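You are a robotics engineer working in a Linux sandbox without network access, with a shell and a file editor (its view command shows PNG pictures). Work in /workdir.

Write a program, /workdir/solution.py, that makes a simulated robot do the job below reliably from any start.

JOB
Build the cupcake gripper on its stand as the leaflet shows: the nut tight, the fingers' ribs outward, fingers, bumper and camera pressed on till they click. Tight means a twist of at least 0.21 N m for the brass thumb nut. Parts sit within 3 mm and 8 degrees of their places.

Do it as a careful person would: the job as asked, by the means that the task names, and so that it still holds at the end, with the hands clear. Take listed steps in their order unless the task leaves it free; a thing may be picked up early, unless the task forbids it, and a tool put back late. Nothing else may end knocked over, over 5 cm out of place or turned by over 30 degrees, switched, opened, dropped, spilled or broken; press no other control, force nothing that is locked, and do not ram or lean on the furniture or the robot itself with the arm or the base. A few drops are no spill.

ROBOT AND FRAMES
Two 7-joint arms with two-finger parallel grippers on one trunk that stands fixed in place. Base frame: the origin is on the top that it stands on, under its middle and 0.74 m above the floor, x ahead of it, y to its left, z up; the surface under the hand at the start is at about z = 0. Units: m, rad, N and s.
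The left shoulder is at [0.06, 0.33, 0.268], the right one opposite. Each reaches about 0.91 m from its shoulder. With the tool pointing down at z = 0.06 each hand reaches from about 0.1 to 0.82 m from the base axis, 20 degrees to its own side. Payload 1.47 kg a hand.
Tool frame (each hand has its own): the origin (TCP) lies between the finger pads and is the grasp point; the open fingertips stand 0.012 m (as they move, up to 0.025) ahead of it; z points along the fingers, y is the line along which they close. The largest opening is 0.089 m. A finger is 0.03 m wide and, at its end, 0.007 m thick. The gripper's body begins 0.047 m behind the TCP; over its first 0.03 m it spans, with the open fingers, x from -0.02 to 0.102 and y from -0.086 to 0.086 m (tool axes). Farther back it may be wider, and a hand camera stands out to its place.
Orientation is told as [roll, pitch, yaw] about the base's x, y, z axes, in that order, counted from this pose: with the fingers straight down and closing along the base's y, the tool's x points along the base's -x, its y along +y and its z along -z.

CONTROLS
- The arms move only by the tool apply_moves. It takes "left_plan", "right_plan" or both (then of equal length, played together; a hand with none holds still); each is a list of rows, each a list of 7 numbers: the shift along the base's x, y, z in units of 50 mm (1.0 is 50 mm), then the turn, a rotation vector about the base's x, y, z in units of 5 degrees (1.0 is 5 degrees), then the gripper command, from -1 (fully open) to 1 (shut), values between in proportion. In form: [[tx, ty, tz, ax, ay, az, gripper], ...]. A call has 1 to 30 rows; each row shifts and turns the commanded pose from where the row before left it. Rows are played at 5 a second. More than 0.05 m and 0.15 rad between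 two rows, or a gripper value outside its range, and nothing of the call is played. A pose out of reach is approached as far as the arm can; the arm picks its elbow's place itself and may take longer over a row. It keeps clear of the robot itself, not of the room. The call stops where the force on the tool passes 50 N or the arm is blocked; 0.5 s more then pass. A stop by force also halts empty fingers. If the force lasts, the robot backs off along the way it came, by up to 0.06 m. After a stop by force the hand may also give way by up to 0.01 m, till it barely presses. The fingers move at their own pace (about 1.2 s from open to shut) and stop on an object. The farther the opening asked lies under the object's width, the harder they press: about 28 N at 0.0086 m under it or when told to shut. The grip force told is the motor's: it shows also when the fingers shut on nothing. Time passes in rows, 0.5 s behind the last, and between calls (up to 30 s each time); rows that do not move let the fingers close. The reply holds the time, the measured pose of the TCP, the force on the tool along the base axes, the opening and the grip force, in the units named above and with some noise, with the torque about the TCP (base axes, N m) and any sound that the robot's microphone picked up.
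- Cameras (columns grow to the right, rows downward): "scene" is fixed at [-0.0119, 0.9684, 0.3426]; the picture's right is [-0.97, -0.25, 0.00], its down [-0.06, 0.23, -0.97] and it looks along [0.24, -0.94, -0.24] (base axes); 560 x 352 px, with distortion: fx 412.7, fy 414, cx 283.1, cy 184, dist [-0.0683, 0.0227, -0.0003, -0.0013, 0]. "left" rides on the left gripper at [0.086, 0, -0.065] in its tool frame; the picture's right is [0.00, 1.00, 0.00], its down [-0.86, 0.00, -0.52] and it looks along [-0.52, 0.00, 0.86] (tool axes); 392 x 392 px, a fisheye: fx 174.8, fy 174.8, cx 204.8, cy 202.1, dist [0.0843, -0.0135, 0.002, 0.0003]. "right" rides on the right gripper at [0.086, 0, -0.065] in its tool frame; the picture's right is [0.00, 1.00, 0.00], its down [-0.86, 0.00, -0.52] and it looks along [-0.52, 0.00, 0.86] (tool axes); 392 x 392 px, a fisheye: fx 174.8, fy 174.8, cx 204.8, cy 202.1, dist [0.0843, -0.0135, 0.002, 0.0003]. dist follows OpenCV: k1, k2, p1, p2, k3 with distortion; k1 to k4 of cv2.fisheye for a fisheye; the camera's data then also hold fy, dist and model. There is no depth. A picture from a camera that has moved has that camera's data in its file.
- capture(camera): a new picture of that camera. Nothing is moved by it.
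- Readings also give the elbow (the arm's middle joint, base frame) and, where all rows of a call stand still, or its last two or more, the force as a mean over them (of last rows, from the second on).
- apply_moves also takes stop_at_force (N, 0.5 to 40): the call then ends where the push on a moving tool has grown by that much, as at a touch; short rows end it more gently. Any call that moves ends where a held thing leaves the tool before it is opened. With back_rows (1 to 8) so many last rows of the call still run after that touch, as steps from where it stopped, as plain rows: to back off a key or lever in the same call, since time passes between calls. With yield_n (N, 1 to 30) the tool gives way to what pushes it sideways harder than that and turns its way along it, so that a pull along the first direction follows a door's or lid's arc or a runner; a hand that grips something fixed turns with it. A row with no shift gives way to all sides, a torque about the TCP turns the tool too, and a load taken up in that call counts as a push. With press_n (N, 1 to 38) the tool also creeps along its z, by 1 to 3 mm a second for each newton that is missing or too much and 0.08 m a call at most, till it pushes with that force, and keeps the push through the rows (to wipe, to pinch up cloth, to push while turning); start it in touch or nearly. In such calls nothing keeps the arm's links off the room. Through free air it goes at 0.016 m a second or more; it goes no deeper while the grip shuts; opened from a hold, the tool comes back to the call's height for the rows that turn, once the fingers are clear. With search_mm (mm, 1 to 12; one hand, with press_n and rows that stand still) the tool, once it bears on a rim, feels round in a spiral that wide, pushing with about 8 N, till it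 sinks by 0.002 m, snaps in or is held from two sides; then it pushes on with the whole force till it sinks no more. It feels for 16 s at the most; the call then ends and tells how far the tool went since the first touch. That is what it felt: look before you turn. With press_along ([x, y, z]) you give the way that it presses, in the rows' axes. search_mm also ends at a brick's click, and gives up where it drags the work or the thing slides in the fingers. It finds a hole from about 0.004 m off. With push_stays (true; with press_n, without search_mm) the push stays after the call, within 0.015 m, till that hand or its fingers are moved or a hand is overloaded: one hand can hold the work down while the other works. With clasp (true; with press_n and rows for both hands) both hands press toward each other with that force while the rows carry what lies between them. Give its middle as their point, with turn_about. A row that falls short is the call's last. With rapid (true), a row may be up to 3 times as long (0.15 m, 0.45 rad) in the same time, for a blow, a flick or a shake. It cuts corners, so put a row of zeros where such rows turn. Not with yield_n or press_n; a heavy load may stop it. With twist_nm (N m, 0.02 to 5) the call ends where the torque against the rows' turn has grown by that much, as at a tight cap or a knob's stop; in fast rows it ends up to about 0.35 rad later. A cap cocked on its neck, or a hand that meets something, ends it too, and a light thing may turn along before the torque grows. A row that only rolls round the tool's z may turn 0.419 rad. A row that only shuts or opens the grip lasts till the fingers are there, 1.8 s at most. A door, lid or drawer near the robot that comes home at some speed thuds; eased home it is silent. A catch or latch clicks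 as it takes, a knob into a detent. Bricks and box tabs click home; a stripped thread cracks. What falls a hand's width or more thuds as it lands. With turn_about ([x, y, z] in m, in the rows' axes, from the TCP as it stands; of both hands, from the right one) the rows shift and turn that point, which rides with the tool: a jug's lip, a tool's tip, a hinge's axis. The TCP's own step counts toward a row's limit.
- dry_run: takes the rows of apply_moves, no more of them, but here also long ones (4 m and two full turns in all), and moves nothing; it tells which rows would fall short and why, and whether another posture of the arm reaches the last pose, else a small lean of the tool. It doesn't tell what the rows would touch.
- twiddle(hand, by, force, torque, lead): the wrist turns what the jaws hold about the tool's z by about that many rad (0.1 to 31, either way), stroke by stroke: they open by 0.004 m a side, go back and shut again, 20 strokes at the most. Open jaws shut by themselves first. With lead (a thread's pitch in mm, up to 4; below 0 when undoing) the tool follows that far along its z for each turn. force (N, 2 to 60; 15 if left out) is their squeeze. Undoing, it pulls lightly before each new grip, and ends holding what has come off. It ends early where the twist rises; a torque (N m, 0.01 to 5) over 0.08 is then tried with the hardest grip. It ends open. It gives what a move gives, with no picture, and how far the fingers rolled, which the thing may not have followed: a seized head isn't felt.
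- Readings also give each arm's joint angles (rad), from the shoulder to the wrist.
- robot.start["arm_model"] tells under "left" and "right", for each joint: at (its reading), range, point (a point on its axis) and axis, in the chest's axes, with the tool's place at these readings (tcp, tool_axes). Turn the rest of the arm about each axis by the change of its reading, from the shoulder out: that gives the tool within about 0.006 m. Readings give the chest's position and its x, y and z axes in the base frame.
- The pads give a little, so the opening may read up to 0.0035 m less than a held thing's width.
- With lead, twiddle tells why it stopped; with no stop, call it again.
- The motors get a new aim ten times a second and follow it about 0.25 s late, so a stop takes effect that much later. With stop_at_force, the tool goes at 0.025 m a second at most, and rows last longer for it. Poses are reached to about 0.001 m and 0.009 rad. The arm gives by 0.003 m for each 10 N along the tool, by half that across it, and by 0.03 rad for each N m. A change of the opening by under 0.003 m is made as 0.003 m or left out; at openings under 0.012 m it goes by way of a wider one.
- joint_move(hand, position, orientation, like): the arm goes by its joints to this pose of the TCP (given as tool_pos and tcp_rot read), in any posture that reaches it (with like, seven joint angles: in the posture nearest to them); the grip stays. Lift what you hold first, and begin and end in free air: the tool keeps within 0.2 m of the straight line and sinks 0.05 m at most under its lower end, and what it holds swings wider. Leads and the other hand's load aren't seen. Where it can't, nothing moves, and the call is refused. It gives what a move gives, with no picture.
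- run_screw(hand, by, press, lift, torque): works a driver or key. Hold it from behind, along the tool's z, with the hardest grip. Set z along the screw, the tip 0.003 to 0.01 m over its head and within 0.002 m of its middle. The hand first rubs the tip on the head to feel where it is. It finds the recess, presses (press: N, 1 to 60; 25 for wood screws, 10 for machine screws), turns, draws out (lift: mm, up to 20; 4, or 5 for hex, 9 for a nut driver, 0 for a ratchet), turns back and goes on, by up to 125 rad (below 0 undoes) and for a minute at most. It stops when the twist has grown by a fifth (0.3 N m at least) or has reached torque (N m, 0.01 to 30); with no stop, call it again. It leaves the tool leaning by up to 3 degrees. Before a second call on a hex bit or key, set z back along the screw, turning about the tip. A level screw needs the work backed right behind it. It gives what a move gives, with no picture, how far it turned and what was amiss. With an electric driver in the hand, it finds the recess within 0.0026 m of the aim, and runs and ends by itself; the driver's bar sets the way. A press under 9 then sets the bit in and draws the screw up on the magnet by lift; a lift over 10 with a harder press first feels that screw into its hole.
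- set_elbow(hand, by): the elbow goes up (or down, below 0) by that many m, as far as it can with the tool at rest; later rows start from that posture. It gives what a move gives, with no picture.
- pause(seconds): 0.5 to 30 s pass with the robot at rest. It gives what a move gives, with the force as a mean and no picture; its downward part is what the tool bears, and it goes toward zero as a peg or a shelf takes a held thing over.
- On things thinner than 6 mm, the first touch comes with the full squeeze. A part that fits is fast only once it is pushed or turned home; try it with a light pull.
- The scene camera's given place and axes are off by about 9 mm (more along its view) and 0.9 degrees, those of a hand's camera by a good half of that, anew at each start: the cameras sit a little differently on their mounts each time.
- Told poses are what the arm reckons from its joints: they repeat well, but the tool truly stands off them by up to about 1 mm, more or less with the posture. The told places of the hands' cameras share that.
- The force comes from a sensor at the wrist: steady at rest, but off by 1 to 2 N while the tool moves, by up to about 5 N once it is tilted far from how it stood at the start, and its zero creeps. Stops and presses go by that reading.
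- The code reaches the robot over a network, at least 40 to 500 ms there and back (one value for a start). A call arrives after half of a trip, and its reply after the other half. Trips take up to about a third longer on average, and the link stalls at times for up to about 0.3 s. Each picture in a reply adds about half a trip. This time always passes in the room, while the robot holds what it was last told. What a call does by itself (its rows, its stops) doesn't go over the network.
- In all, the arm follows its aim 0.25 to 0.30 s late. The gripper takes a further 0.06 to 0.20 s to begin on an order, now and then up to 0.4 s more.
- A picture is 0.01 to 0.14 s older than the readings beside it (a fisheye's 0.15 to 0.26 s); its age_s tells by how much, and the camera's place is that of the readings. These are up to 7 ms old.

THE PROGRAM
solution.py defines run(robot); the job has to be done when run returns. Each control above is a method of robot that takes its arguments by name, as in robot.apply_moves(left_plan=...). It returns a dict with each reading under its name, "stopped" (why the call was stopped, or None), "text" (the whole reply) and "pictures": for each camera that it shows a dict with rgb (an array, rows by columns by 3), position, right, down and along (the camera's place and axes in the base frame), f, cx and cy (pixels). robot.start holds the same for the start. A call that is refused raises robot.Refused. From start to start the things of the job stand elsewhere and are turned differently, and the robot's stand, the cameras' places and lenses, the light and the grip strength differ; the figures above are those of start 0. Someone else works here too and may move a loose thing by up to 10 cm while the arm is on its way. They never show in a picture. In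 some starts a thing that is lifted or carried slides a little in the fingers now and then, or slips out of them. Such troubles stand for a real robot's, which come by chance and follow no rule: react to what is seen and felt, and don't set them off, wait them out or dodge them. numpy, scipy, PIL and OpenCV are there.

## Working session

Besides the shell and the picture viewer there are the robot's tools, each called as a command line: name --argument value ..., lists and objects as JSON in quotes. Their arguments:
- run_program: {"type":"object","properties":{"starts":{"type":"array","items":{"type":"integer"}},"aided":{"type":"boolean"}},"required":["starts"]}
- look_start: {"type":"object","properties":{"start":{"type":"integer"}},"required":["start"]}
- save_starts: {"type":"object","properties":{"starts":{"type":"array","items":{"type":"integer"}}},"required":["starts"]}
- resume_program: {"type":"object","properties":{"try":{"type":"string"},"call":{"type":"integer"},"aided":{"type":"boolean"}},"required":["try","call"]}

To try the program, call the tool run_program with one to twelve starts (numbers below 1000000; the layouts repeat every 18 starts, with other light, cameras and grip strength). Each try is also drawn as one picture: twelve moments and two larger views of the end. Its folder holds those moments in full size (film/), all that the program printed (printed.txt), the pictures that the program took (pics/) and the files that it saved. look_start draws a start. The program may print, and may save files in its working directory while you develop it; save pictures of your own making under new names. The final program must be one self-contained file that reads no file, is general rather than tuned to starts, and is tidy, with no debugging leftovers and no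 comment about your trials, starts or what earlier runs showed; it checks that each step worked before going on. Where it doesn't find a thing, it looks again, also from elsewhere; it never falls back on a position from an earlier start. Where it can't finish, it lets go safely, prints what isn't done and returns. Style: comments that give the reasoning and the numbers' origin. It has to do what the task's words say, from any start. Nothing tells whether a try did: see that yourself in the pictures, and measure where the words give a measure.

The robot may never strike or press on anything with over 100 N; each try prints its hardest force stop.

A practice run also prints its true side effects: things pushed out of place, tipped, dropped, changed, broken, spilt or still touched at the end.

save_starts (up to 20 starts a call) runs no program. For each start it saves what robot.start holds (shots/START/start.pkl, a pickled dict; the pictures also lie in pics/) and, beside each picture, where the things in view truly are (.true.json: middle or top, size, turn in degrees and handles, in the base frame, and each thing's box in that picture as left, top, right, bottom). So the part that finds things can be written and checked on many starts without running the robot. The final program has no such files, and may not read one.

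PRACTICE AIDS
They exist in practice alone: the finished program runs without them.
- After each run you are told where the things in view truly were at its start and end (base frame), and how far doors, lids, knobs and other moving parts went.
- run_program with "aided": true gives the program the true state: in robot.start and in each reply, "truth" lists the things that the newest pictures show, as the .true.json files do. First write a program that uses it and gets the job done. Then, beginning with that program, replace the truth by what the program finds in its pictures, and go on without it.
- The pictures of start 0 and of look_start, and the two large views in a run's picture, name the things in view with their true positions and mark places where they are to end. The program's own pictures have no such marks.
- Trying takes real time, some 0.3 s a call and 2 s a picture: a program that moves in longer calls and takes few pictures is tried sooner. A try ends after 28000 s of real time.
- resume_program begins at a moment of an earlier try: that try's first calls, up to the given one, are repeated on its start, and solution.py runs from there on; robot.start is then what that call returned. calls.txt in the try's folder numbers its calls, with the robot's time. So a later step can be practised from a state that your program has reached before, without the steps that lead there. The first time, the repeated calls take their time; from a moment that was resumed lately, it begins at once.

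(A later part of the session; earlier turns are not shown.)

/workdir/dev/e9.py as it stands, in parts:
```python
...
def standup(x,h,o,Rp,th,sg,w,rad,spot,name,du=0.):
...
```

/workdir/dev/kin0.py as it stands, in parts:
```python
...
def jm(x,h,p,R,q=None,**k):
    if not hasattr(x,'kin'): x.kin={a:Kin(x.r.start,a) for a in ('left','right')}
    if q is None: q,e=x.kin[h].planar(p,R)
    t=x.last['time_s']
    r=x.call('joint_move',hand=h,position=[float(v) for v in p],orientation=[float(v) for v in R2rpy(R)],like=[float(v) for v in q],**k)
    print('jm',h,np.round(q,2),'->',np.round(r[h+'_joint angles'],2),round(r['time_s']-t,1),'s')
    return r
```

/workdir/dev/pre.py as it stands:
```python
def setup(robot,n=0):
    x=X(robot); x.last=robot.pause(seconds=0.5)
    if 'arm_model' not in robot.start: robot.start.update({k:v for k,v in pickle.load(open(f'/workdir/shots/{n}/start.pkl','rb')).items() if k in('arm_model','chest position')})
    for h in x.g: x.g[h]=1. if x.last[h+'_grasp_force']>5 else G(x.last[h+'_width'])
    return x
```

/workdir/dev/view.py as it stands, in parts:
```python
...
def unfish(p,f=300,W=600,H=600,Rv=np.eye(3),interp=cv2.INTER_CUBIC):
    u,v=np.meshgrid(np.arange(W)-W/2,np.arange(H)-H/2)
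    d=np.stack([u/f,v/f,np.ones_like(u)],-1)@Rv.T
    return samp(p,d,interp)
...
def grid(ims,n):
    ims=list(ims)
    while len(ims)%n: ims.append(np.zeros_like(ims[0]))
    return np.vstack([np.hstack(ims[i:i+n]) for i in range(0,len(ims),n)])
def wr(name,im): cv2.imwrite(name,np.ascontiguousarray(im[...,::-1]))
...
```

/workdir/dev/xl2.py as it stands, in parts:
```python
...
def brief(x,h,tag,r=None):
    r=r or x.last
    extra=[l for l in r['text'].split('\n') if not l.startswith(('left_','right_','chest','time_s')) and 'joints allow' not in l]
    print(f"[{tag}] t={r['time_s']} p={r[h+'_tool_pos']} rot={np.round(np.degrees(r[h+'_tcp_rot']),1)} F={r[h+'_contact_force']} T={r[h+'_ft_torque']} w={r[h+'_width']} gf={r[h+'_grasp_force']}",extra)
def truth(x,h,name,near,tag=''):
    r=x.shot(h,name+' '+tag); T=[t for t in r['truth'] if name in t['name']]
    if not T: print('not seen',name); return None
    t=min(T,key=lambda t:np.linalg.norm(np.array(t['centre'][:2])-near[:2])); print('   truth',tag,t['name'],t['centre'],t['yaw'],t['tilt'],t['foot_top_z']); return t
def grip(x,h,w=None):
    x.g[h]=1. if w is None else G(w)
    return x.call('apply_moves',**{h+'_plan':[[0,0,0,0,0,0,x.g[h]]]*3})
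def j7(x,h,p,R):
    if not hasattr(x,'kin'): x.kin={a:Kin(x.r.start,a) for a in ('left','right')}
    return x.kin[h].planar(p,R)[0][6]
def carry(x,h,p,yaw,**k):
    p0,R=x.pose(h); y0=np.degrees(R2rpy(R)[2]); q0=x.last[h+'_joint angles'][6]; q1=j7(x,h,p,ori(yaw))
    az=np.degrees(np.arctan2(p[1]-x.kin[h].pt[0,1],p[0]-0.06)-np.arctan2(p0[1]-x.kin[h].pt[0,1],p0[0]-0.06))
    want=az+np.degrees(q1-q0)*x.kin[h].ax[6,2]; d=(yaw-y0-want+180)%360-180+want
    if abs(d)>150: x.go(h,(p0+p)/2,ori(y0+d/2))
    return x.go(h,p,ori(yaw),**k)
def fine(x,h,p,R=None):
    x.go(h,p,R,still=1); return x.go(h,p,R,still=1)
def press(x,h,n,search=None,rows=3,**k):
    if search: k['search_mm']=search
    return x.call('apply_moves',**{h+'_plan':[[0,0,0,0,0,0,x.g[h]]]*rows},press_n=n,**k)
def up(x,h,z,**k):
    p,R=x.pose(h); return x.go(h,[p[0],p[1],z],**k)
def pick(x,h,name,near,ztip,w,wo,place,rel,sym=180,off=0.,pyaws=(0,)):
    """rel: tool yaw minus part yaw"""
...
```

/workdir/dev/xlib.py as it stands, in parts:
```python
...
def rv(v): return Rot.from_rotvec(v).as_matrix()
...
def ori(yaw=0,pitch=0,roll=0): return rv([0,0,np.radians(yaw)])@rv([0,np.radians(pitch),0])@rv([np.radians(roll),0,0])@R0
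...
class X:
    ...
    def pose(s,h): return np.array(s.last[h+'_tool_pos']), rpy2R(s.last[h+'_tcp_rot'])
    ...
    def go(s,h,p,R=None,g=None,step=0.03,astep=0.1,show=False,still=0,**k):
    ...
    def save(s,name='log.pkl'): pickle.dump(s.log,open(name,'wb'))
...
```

View /workdir/tmp/a.png

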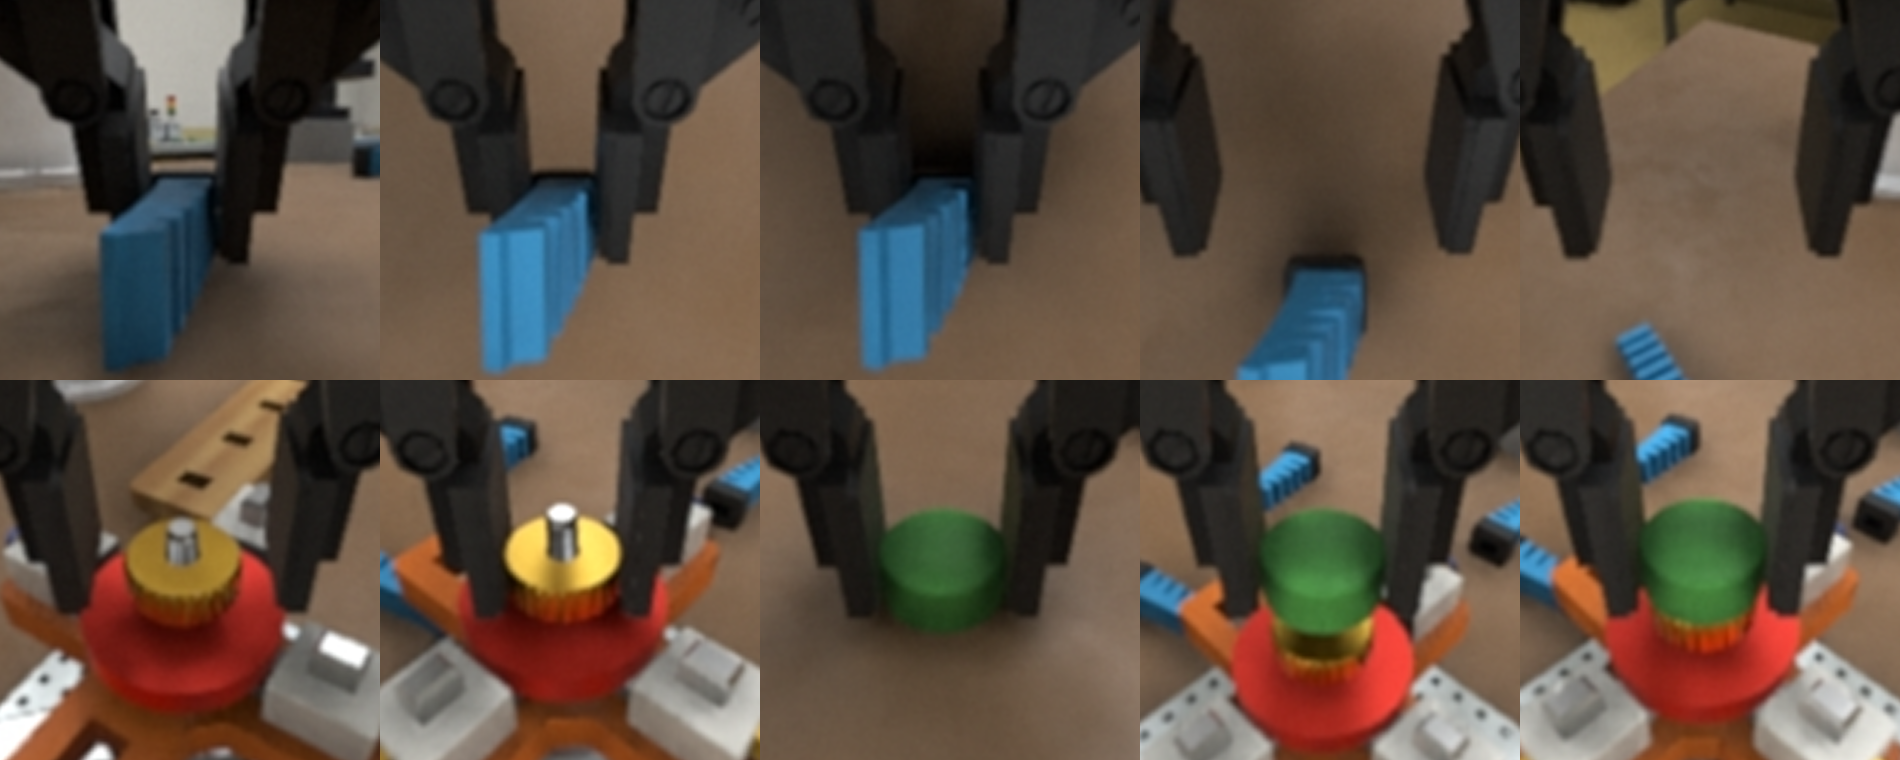

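View /workdir/runs/010_start0/film.png

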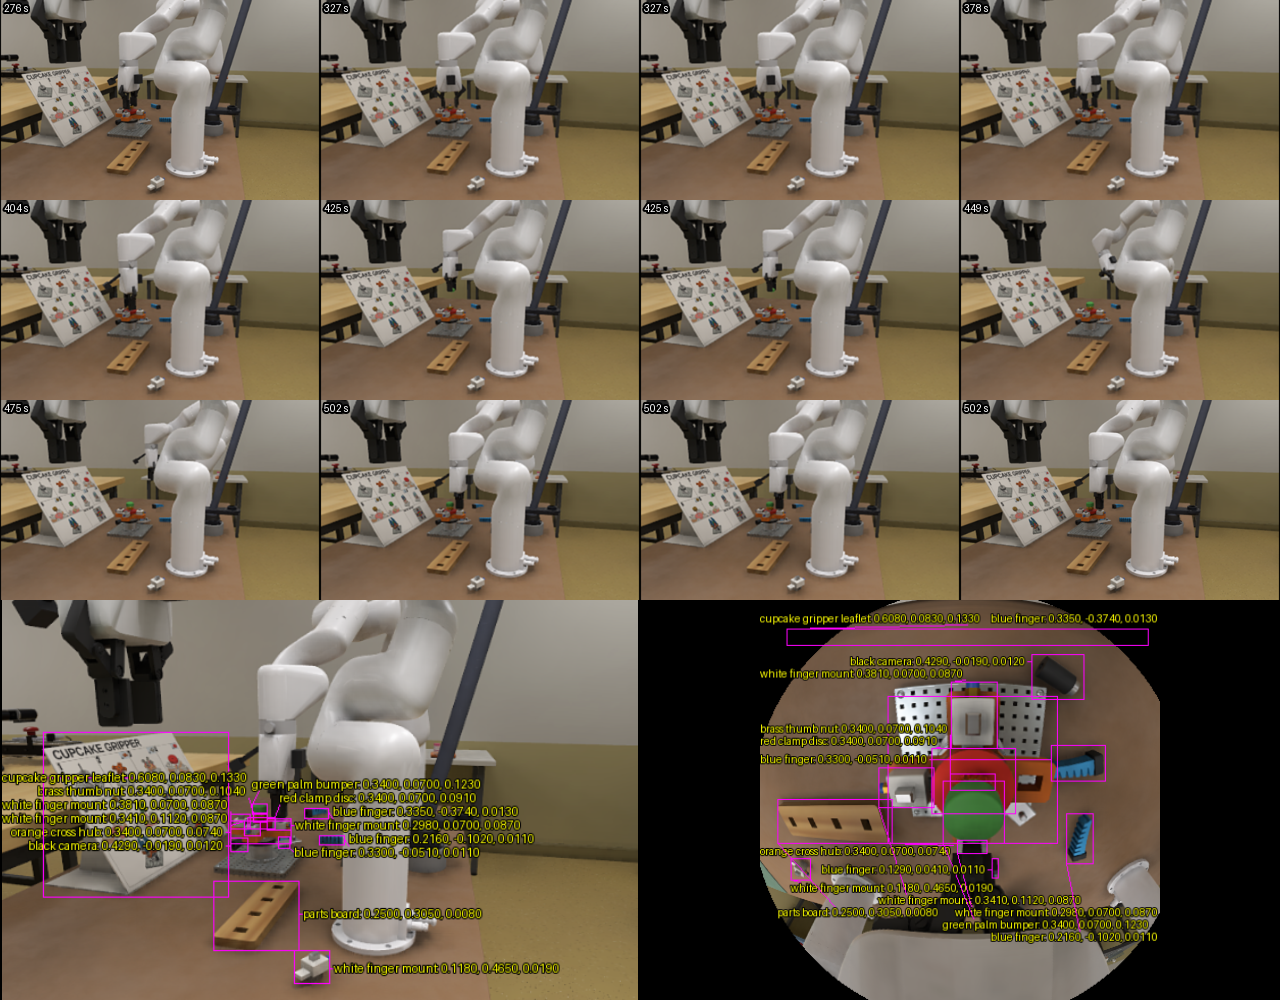

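```bash
cd /workdir; cat > dev/e10.py <<'EOF'
def run(robot):
    x=setup(robot); h='right'; j7(x,h,[.3,-.3,.2],ori(0))
    for i in range(3):
        robot.pause(seconds=6); truth(x,h,'finger',[0.36,-0.33],'wait')
    up(x,h,0.33); truth(x,h,'finger',[0.36,-0.33],'up')
    jm(x,h,[0.3,-0.2,0.3],ori(-150)); truth(x,h,'finger',[0.36,-0.33],'jm')
    a=np.radians(107); A=np.array([np.cos(a),np.sin(a),0]); B=np.array([-np.sin(a),np.cos(a),0])
    o=np.array([0.216,-0.102,0.028])+0.0025*A+0.039*B
    carry(x,h,o+[0,0,0.1],-163); grip(x,h,0.05)
    for d in (-0.012,-0.005,0.005,0.02,0.027,0.035):
        fine(x,h,o-d*B,ori(-163)); grip(x,h); brief(x,h,f'd {d}'); truth(x,h,'finger',o,''); grip(x,h,0.045)
    up(x,h,0.2)
    P=S+0.044*np.array([-1,0])
    yp=pick(x,h,'finger',[0.36,-0.33],0.03,0.02,0.05,P,0,180,0.0025,(180,))
    up(x,h,0.2); carry(x,h,np.array([*P,0.2]),yp); fine(x,h,[*P,0.17],ori(yp)); brief(x,h,'above'); truth(x,h,'finger',P,'above')
    x.go(h,[*P,0.14],stop_at_force=4); brief(x,h,'down'); truth(x,h,'finger',P,'down')
    press(x,h,20); brief(x,h,'press'); truth(x,h,'finger',P,'pressed')
    x.save()
EOF
cat dev/xlib.py dev/kin0.py dev/xl2.py dev/pre.py dev/e10.py > solution.py
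```

```text
(no output)
```

resume_program --try "010_start0" --call 197 --aided true

```text
start 0: the program ran to its end; ended at 572 s after 62 calls; force stops 0; side effects: grip finger1 is still touched; picture: runs/011_start0/film.png
truly, at the start (base frame, m): orange cross hub middle [0.393, 0.222, 0.008], turned 82.0 degrees; white finger mount middle [0.118, 0.465, 0.019], turned -123.0 degrees; white finger mount middle [0.351, 0.345, 0.019], turned 111.0 degrees; white finger mount middle [0.454, 0.088, 0.019], turned 90.0 degrees; white finger mount middle [0.196, 0.14, 0.019], turned 57.0 degrees; red clamp disc middle [0.116, -0.035, 0.005], turned -21.0 degrees; brass thumb nut middle [0.506, -0.17, 0.008], turned 98.0 degrees; green palm bumper middle [0.423, -0.167, 0.009], turned 175.0 degrees; black camera middle [0.429, -0.019, 0.012], turned -115.0 degrees; blue finger middle [0.129, 0.041, 0.011], turned -88.0 degrees; blue finger middle [0.351, -0.359, 0.011], turned 60.0 degrees; blue finger middle [0.33, -0.051, 0.011], turned -160.0 degrees; blue finger middle [0.216, -0.102, 0.011], turned 107.0 degrees; cupcake gripper leaflet middle [0.608, 0.083, 0.133], turned -90.0 degrees; parts board middle [0.25, 0.305, 0.008], turned -90.0 degrees
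truly, at the end (base frame, m): orange cross hub middle [0.34, 0.07, 0.074], turned 89.0 degrees; white finger mount middle [0.118, 0.465, 0.019], turned -123.0 degrees; white finger mount middle [0.341, 0.112, 0.087], turned 90.0 degrees; white finger mount middle [0.381, 0.07, 0.087], turned 0.0 degrees; white finger mount middle [0.298, 0.07, 0.087], turned 179.0 degrees; red clamp disc middle [0.34, 0.07, 0.091], turned -17.0 degrees; brass thumb nut middle [0.34, 0.07, 0.104], turned -174.0 degrees; green palm bumper middle [0.34, 0.07, 0.123], turned -134.0 degrees; black camera middle [0.429, -0.019, 0.012], turned -115.0 degrees; blue finger middle [0.129, 0.041, 0.011], turned -88.0 degrees; blue finger middle [0.301, 0.072, 0.144], turned 180.0 degrees; blue finger middle [0.33, -0.051, 0.011], turned -160.0 degrees; blue finger middle [0.215, -0.098, 0.011], turned 113.0 degrees; parts board middle [0.25, 0.305, 0.008], turned -90.0 degrees; cupcake gripper leaflet middle [0.608, 0.083, 0.133], turned -90.0 degrees
92 [-0.002, 0.025]
[d -0.005] t=513.4 p=[0.1729, -0.1126, 0.0279] rot=[   0.2    0.2 -163.1] F=[0.6, 1.0, 0.6] T=[-0.08, 0.09, 0.01] w=0.018 gf=28.4 []
   truth  blue finger [0.216, -0.101, 0.011] 107.0 92 [-0.002, 0.024]
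[d 0.005] t=520.0 p=[0.1826, -0.1096, 0.0278] rot=[   0.2    0.3 -163.1] F=[0.6, 0.5, 0.1] T=[-0.08, 0.05, -0.01] w=0.018 gf=27.7 []
   truth  blue finger [0.216, -0.101, 0.011] 107.0 92 [-0.002, 0.024]
[d 0.02] t=526.6 p=[0.1971, -0.1056, 0.0286] rot=[ 1.000e-01  2.000e-01 -1.632e+02] F=[0.8, 0.6, 0.1] T=[-0.08, 0.12, -0.01] w=0.018 gf=28.3 []
   truth  blue finger [0.217, -0.101, 0.011] 107.0 92 [-0.002, 0.025]
[d 0.027] t=532.7 p=[0.2034, -0.1023, 0.0285] rot=[-1.00e-01  0.00e+00 -1.63e+02] F=[0.5, 0.9, 0.7] T=[-0.11, 0.08, 0.0] w=0.018 gf=27.9 []
   truth  blue finger [0.217, -0.1, 0.011] 106.0 92 [-0.002, 0.024]
[d 0.035] t=539.3 p=[0.2116, -0.1004, 0.0287] rot=[   0.3    0.  -163.1] F=[0.7, 0.9, 1.7] T=[-0.11, 0.06, -0.02] w=0.0127 gf=27.6 []
   truth  blue finger [0.215, -0.098, 0.011] 113.0 92 [-0.002, 0.024]
jm right [ 0.   -0.57 -0.    2.64  0.    1.07 -0.52] -> [ 0.   -0.56 -0.01  2.64 -0.    1.07 -0.52] 2.0 s
   truth  blue finger [0.36, -0.331, 0.039] 60.0 0 [0.0, 0.078]
[at grasp] t=557.2 p=[0.3612, -0.3288, 0.0551] rot=[-0.2  0.  59.9] F=[0.7, 0.7, 0.0] T=[-0.11, 0.09, 0.0] w=0.0508 gf=0.2 []
[gripped] t=559.3 p=[0.3611, -0.3287, 0.055] rot=[-0.2  0.  59.9] F=[0.8, 0.8, -0.1] T=[-0.11, 0.09, 0.0] w=0.014 gf=27.8 []
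   truth gripped blue finger [0.36, -0.331, 0.039] 59.0 0 [0.0, 0.078]
[above] t=568.6 p=[0.2969, 0.0697, 0.1701] rot=[  0.    0.4 179.7] F=[0.8, 0.8, -0.2] T=[-0.11, 0.11, -0.01] w=0.02 gf=27.6 []
   truth above white finger mount [0.298, 0.07, 0.087] 179.0 0 [0.068, 0.106]
STOPPED stopped in row 2 (right hand): the force on the tool changed by as much as was asked; the commanded pose now lies on the row's line, as far along as the tool got
[down] t=570.4 p=[0.2968, 0.071, 0.1607] rot=[  0.    0.3 179.7] F=[0.3, 0.3, 0.8] T=[-0.09, 0.08, 0.0] w=0.02 gf=27.8 ["stopped in row 2 (right hand): the force on the tool changed by as much as was asked; the commanded pose now lies on the row's line, as far along as the tool got"]
   truth down white finger mount [0.298, 0.07, 0.087] 179.0 0 [0.068, 0.106]
[press] t=572.0 p=[0.2979, 0.0719, 0.1599] rot=[1.000e-01 4.000e-01 1.797e+02] F=[-0.9, -3.8, 19.9] T=[-0.4, 0.27, -0.01] w=0.02 gf=28.0 []
   truth pressed white finger mount [0.298, 0.07, 0.087] 179.0 0 [0.068, 0.106]
```

```bash
cd /workdir; head -19 runs/011_start0/printed.txt | cut -c1-200; tail -1 runs/011_start0/calls.txt
```

```text
   truth wait blue finger [0.36, -0.331, 0.039] 60.0 0 [0.0, 0.078]
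   truth wait blue finger [0.36, -0.331, 0.039] 60.0 0 [0.0, 0.078]
   truth wait blue finger [0.36, -0.331, 0.039] 60.0 0 [0.0, 0.078]
   truth up blue finger [0.36, -0.331, 0.039] 60.0 0 [0.0, 0.078]
jm right [ 0.5  -0.72 -0.    2.44  0.    1.42 -0.03] -> [ 0.48 -0.72  0.01  2.44  0.    1.42 -0.03] 4.5 s
   truth jm blue finger [0.36, -0.331, 0.039] 60.0 0 [0.0, 0.078]
[d -0.012] t=506.9 p=[0.1665, -0.1144, 0.0285] rot=[  -0.3    0.2 -163.1] F=[0.7, 0.6, 0.4] T=[-0.08, 0.09, -0.01] w=0.018 gf=27.7 []
   truth  blue finger [0.217, -0.103, 0.011] 103.0 92 [-0.002, 0.025]
[d -0.005] t=513.4 p=[0.1729, -0.1126, 0.0279] rot=[   0.2    0.2 -163.1] F=[0.6, 1.0, 0.6] T=[-0.08, 0.09, 0.01] w=0.018 gf=28.4 []
   truth  blue finger [0.216, -0.101, 0.011] 107.0 92 [-0.002, 0.024]
[d 0.005] t=520.0 p=[0.1826, -0.1096, 0.0278] rot=[   0.2    0.3 -163.1] F=[0.6, 0.5, 0.1] T=[-0.08, 0.05, -0.01] w=0.018 gf=27.7 []
   truth  blue finger [0.216, -0.101, 0.011] 107.0 92 [-0.002, 0.024]
[d 0.02] t=526.6 p=[0.1971, -0.1056, 0.0286] rot=[ 1.000e-01  2.000e-01 -1.632e+02] F=[0.8, 0.6, 0.1] T=[-0.08, 0.12, -0.01] w=0.018 gf=28.3 []
   truth  blue finger [0.217, -0.101, 0.011] 107.0 92 [-0.002, 0.025]
[d 0.027] t=532.7 p=[0.2034, -0.1023, 0.0285] rot=[-1.00e-01  0.00e+00 -1.63e+02] F=[0.5, 0.9, 0.7] T=[-0.11, 0.08, 0.0] w=0.018 gf=27.9 []
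   truth  blue finger [0.217, -0.1, 0.011] 106.0 92 [-0.002, 0.024]
[d 0.035] t=539.3 p=[0.2116, -0.1004, 0.0287] rot=[   0.3    0.  -163.1] F=[0.7, 0.9, 1.7] T=[-0.11, 0.06, -0.02] w=0.0127 gf=27.6 []
   truth  blue finger [0.215, -0.098, 0.011] 113.0 92 [-0.002, 0.024]
jm right [ 0.   -0.57 -0.    2.64  0.    1.07 -0.52] -> [ 0.   -0.56 -0.01  2.64 -0.    1.07 -0.52] 2.0 s
259 572.2 s capture
```

```bash
cd /workdir; python3 -c "
import sys; sys.path.insert(0,'dev')
from view import *
from xlib import rv
L=pickle.load(open('runs/011_start0/log.pkl','rb'))
ims=[unfish(L[i][1],f=520,W=380,H=480,Rv=rv([-0.25,0,0]))[::-1,::-1] for i in (5,7,12,13,15)]
wr('tmp/a.png',np.clip(grid(ims,5)*1.5,0,255).astype('u1'))
"
```

```text
(no output)
```

View /workdir/tmp/a.png

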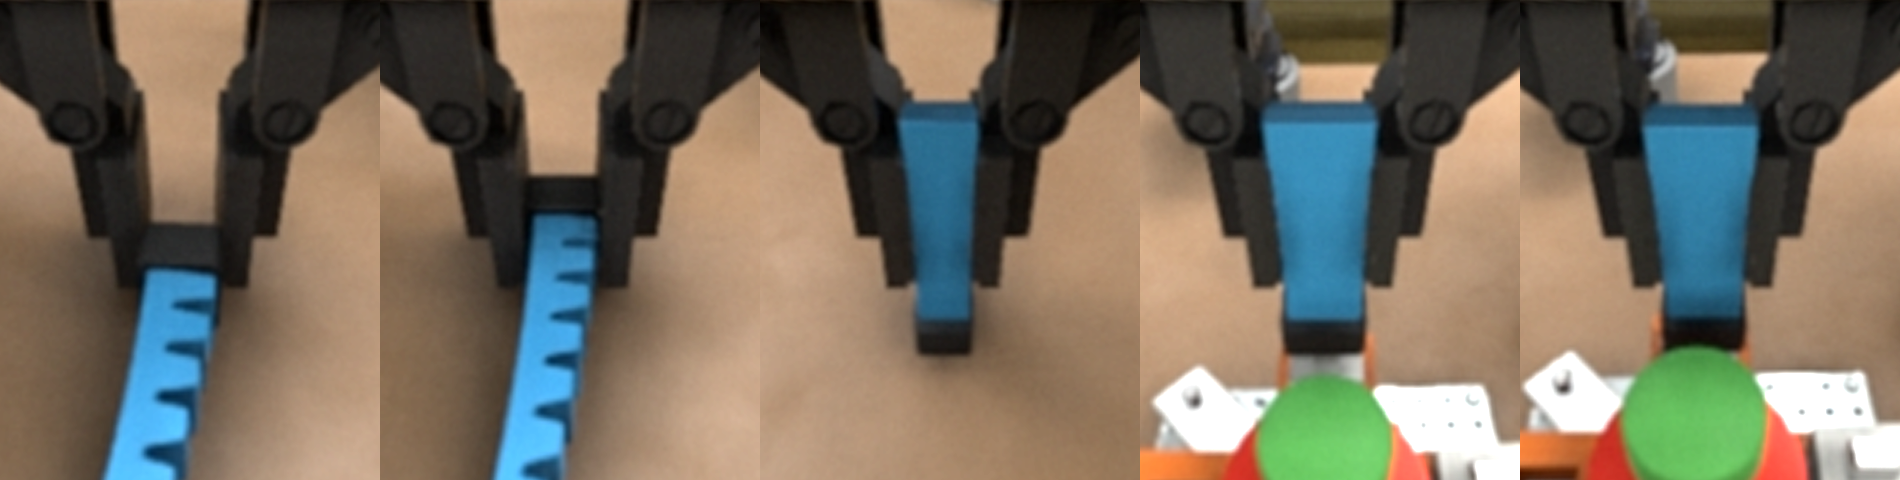

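```bash
cd /workdir; sed -n '1,/^def run/p' dev/e9.py | head -n -1 > dev/e9lib.py; cat > dev/e11.py <<'EOF'
def run(robot):
    x=setup(robot); h='right'; j7(x,h,[.3,-.3,.2],ori(0))
    P=S+0.044*np.array([-1,0])
    x.go(h,x.pose(h)[0]+[0,0,0.003])
    press(x,h,25,3); brief(x,h,'search'); truth(x,h,'blue',P,'pressed')
    x.go(h,x.pose(h)[0]+[0,0,0.005],stop_at_force=4); brief(x,h,'pull')
    grip(x,h,0.04); up(x,h,0.3); truth(x,h,'blue',P,'done')
    a=np.radians(-115); A=np.array([np.cos(a),np.sin(a),0]); B=np.array([-np.sin(a),np.cos(a),0])
    o=np.array([0.429,-0.019,0.012])-0.0215*A
    jm(x,h,[0.429,-0.1,0.3],ori(-115))
    standup(x,h,o,np.c_[B,[0,0,1],A],35,-1,0.024,0.012,[0.42,-0.2],'camera')
    up(x,h,0.3)
    P=S+0.080*np.array([-1,-1])/2**.5
    yp=pick(x,h,'camera',[0.42,-0.2],0.018,0.024,0.05,P,0,90,0.,(45,))
    print(yp); yp=45
    up(x,h,0.24); carry(x,h,np.array([*P,0.24]),yp); fine(x,h,[*P,0.10],ori(yp)); brief(x,h,'above'); truth(x,h,'camera',P,'above')
    x.go(h,[*P,0.07],stop_at_force=4); brief(x,h,'down'); truth(x,h,'camera',P,'down')
    press(x,h,25,3); brief(x,h,'press'); truth(x,h,'camera',P,'pressed')
    x.go(h,x.pose(h)[0]+[0,0,0.005],stop_at_force=4); brief(x,h,'pull')
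    grip(x,h,0.04); up(x,h,0.3); truth(x,h,'camera',P,'done')
    x.save()
EOF
cat dev/xlib.py dev/kin0.py dev/xl2.py dev/pre.py dev/e9lib.py dev/e11.py > solution.py
```

```text
(no output)
```

resume_program --try "011_start0" --call 259 --aided true

```text
start 0: the program ran to its end; ended at 657 s after 50 calls; force stops 0; side effects: none; picture: runs/012_start0/film.png
truly, at the start (base frame, m): orange cross hub middle [0.393, 0.222, 0.008], turned 82.0 degrees; white finger mount middle [0.118, 0.465, 0.019], turned -123.0 degrees; white finger mount middle [0.351, 0.345, 0.019], turned 111.0 degrees; white finger mount middle [0.454, 0.088, 0.019], turned 90.0 degrees; white finger mount middle [0.196, 0.14, 0.019], turned 57.0 degrees; red clamp disc middle [0.116, -0.035, 0.005], turned -21.0 degrees; brass thumb nut middle [0.506, -0.17, 0.008], turned 98.0 degrees; green palm bumper middle [0.423, -0.167, 0.009], turned 175.0 degrees; black camera middle [0.429, -0.019, 0.012], turned -115.0 degrees; blue finger middle [0.129, 0.041, 0.011], turned -88.0 degrees; blue finger middle [0.351, -0.359, 0.011], turned 60.0 degrees; blue finger middle [0.33, -0.051, 0.011], turned -160.0 degrees; blue finger middle [0.216, -0.102, 0.011], turned 107.0 degrees; cupcake gripper leaflet middle [0.608, 0.083, 0.133], turned -90.0 degrees; parts board middle [0.25, 0.305, 0.008], turned -90.0 degrees
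truly, at the end (base frame, m): orange cross hub middle [0.34, 0.07, 0.074], turned 89.0 degrees; white finger mount middle [0.118, 0.465, 0.019], turned -123.0 degrees; white finger mount middle [0.341, 0.112, 0.087], turned 90.0 degrees; white finger mount middle [0.381, 0.07, 0.087], turned 0.0 degrees; white finger mount middle [0.298, 0.071, 0.087], turned 179.0 degrees; red clamp disc middle [0.34, 0.07, 0.091], turned -17.0 degrees; brass thumb nut middle [0.34, 0.07, 0.104], turned -174.0 degrees; green palm bumper middle [0.34, 0.07, 0.123], turned -134.0 degrees; black camera middle [0.284, 0.014, 0.062], turned -137.0 degrees; blue finger middle [0.129, 0.041, 0.011], turned -88.0 degrees; blue finger middle [0.297, 0.071, 0.136], turned 180.0 degrees; blue finger middle [0.33, -0.051, 0.011], turned -160.0 degrees; blue finger middle [0.215, -0.098, 0.011], turned 113.0 degrees; cupcake gripper leaflet middle [0.608, 0.083, 0.133], turned -90.0 degrees; parts board middle [0.25, 0.305, 0.008], turned -90.0 degrees
's line, as far along as the tool got"]
   truth set black camera [0.42, -0.199, 0.022] 40.0 0 [0.0, 0.043]
   truth left black camera [0.42, -0.199, 0.022] 40.0 0 [0.0, 0.043]
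jm right [ 0.35 -0.26 -0.    2.39  0.    1.01 -0.18] -> [ 0.35 -0.26 -0.    2.4  -0.    1.   -0.18] 4.0 s
   truth  black camera [0.42, -0.199, 0.022] 40.0 0 [0.0, 0.043]
[at grasp] t=625.6 p=[0.4199, -0.1989, 0.0426] rot=[-1.0e-01 -1.0e-01 -1.4e+02] F=[1.0, 0.9, 0.2] T=[-0.14, 0.14, 0.0] w=0.0505 gf=0.1 []
[gripped] t=627.5 p=[0.4205, -0.1989, 0.0431] rot=[ 1.0e-01  3.0e-01 -1.4e+02] F=[1.3, 0.9, 1.0] T=[-0.1, 0.13, -0.01] w=0.024 gf=28.3 []
   truth gripped black camera [0.42, -0.199, 0.022] 40.0 0 [0.0, 0.043]
225
[above] t=641.5 p=[0.2836, 0.014, 0.1005] rot=[ 0.   0.  45.1] F=[1.1, 0.6, -0.4] T=[-0.09, 0.15, -0.01] w=0.024 gf=27.6 []
   truth above black camera [0.284, 0.015, 0.079] -135.0 0 [0.058, 0.101]
STOPPED stopped in row 1 (right hand): the force on the tool changed by as much as was asked; the commanded pose now lies on the row's line, as far along as the tool got
[down] t=643.1 p=[0.284, 0.0136, 0.0929] rot=[ 0.1 -0.2 45. ] F=[0.7, -0.6, 1.8] T=[0.1, 0.06, -0.01] w=0.024 gf=27.9 ["stopped in row 1 (right hand): the force on the tool changed by as much as was asked; the commanded pose now lies on the row's line, as far along as the tool got"]
   truth down black camera [0.285, 0.015, 0.071] -135.0 0 [0.05, 0.093]
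STOPPED stopped in row 3 (right hand): it sank and bears again, or is held from two sides; the commanded pose is now the measured one
[press] t=650.8 p=[0.283, 0.0128, 0.0827] rot=[ 0.2 -1.2 43. ] F=[1.2, 0.8, 0.8] T=[-0.04, 0.12, -0.03] w=0.024 gf=28.3 ['the right tool went since the first touch: [-0.0019, -0.0022, -0.0094]', 'heard: snap', 'stopped in row 3 (right hand): it sank and bears again, or is held from two sides; the commanded pose is now the measured one']
   truth pressed black camera [0.284, 0.014, 0.062] -137.0 0 [0.04, 0.083]
STOPPED stopped in row 1 (right hand): the force on the tool changed by as much as was asked; the commanded pose now lies on the row's line, as far along as the tool got
[pull] t=652.1 p=[0.283, 0.0128, 0.0827] rot=[ 0.2 -1.2 43. ] F=[1.1, 0.9, -0.2] T=[-0.05, 0.13, -0.03] w=0.024 gf=27.8 ["stopped in row 1 (right hand): the force on the tool changed by as much as was asked; the commanded pose now lies on the row's line, as far along as the tool got"]
   truth done black camera [0.284, 0.014, 0.062] -137.0 0 [0.04, 0.083]
```

```bash
cd /workdir; head -22 runs/012_start0/printed.txt | cut -c1-330; tail -1 runs/012_start0/calls.txt
```

```text
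STOPPED stopped in row 3 (right hand): it sank and bears again, or is held from two sides; the commanded pose is now the measured one
[search] t=581.2 p=[0.2942, 0.0705, 0.1512] rot=[ -0.2   1.8 179.6] F=[0.8, 0.6, 1.1] T=[-0.15, 0.08, 0.0] w=0.02 gf=28.0 ['the right tool went since the first touch: [-0.004, -0.0016, -0.0086]', 'heard: snap', 'stopped in row 3 (right hand): it sank and bears again, or is held from two sides; the commanded pose is now the measu
   truth pressed blue finger [0.297, 0.071, 0.136] 180.0 0 [0.097, 0.175]
STOPPED stopped in row 1 (right hand): the force on the tool changed by as much as was asked; the commanded pose now lies on the row's line, as far along as the tool got
[pull] t=582.6 p=[0.2942, 0.0704, 0.1512] rot=[ -0.2   1.8 179.6] F=[0.9, 1.1, 0.0] T=[-0.15, 0.1, 0.0] w=0.02 gf=27.6 ["stopped in row 1 (right hand): the force on the tool changed by as much as was asked; the commanded pose now lies on the row's line, as far along as the tool got"]
   truth done blue finger [0.297, 0.071, 0.136] 180.0 0 [0.097, 0.175]
jm right [ 0.56 -0.15 -0.    2.    0.    1.3  -0.58] -> [ 0.53 -0.15  0.02  2.    0.    1.3  -0.58] 3.0 s
jm right [ 0.69 -0.15 -0.    2.53  0.92  0.32  1.87] -> [ 0.65 -0.15  0.04  2.53  0.92  0.32  1.87] 3.7 s
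   truth before black camera [0.429, -0.019, 0.012] -115.0 90 [0.0, 0.024]
[at] t=598.4 p=[0.4257, -0.0251, 0.0283] rot=[  0.1 -34.8  65.2] F=[-2.0, -1.5, 7.2] T=[0.05, 0.31, 0.15] w=0.0515 gf=2.4 []
[grip] t=600.6 p=[0.4285, -0.0249, 0.0285] rot=[ -0.3 -35.1  65.2] F=[1.6, -0.9, 6.9] T=[-0.06, 0.13, 0.05] w=0.0235 gf=27.9 []
   truth gripped black camera [0.432, -0.018, 0.012] -25.0 90 [-0.004, 0.028]
[turned] t=606.1 p=[0.43, -0.1829, 0.0885] rot=[-0.5 55.  64.5] F=[1.0, 0.4, -0.1] T=[-0.03, 0.06, -0.08] w=0.0235 gf=27.6 []
   truth turned black camera [0.423, -0.198, 0.082] 40.0 0 [0.06, 0.103]
[0.871, 0.649, -0.284, 1.728, -0.29, 1.634, 2.691]
STOPPED stopped in row 1 (right hand): the force on the tool changed by as much as was asked; the commanded pose now lies on the row's line, as far along as the tool got
[set] t=608.9 p=[0.4269, -0.1837, 0.028] rot=[-0.3 55.4 64.5] F=[0.9, 0.3, 0.8] T=[-0.04, 0.07, -0.09] w=0.0235 gf=28.2 ["stopped in row 1 (right hand): the force on the tool changed by as much as was asked; the commanded pose now lies on the row's line, as far along as the tool got"]
   truth set black camera [0.42, -0.199, 0.022] 40.0 0 [0.0, 0.043]
   truth left black camera [0.42, -0.199, 0.022] 40.0 0 [0.0, 0.043]
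jm right [ 0.35 -0.26 -0.    2.39  0.    1.01 -0.18] -> [ 0.35 -0.26 -0.    2.4  -0.    1.   -0.18] 4.0 s
   truth  black camera [0.42, -0.199, 0.022] 40.0 0 [0.0, 0.043]
[at grasp] t=625.6 p=[0.4199, -0.1989, 0.0426] rot=[-1.0e-01 -1.0e-01 -1.4e+02] F=[1.0, 0.9, 0.2] T=[-0.14, 0.14, 0.0] w=0.0505 gf=0.1 []
309 656.4 s capture
```

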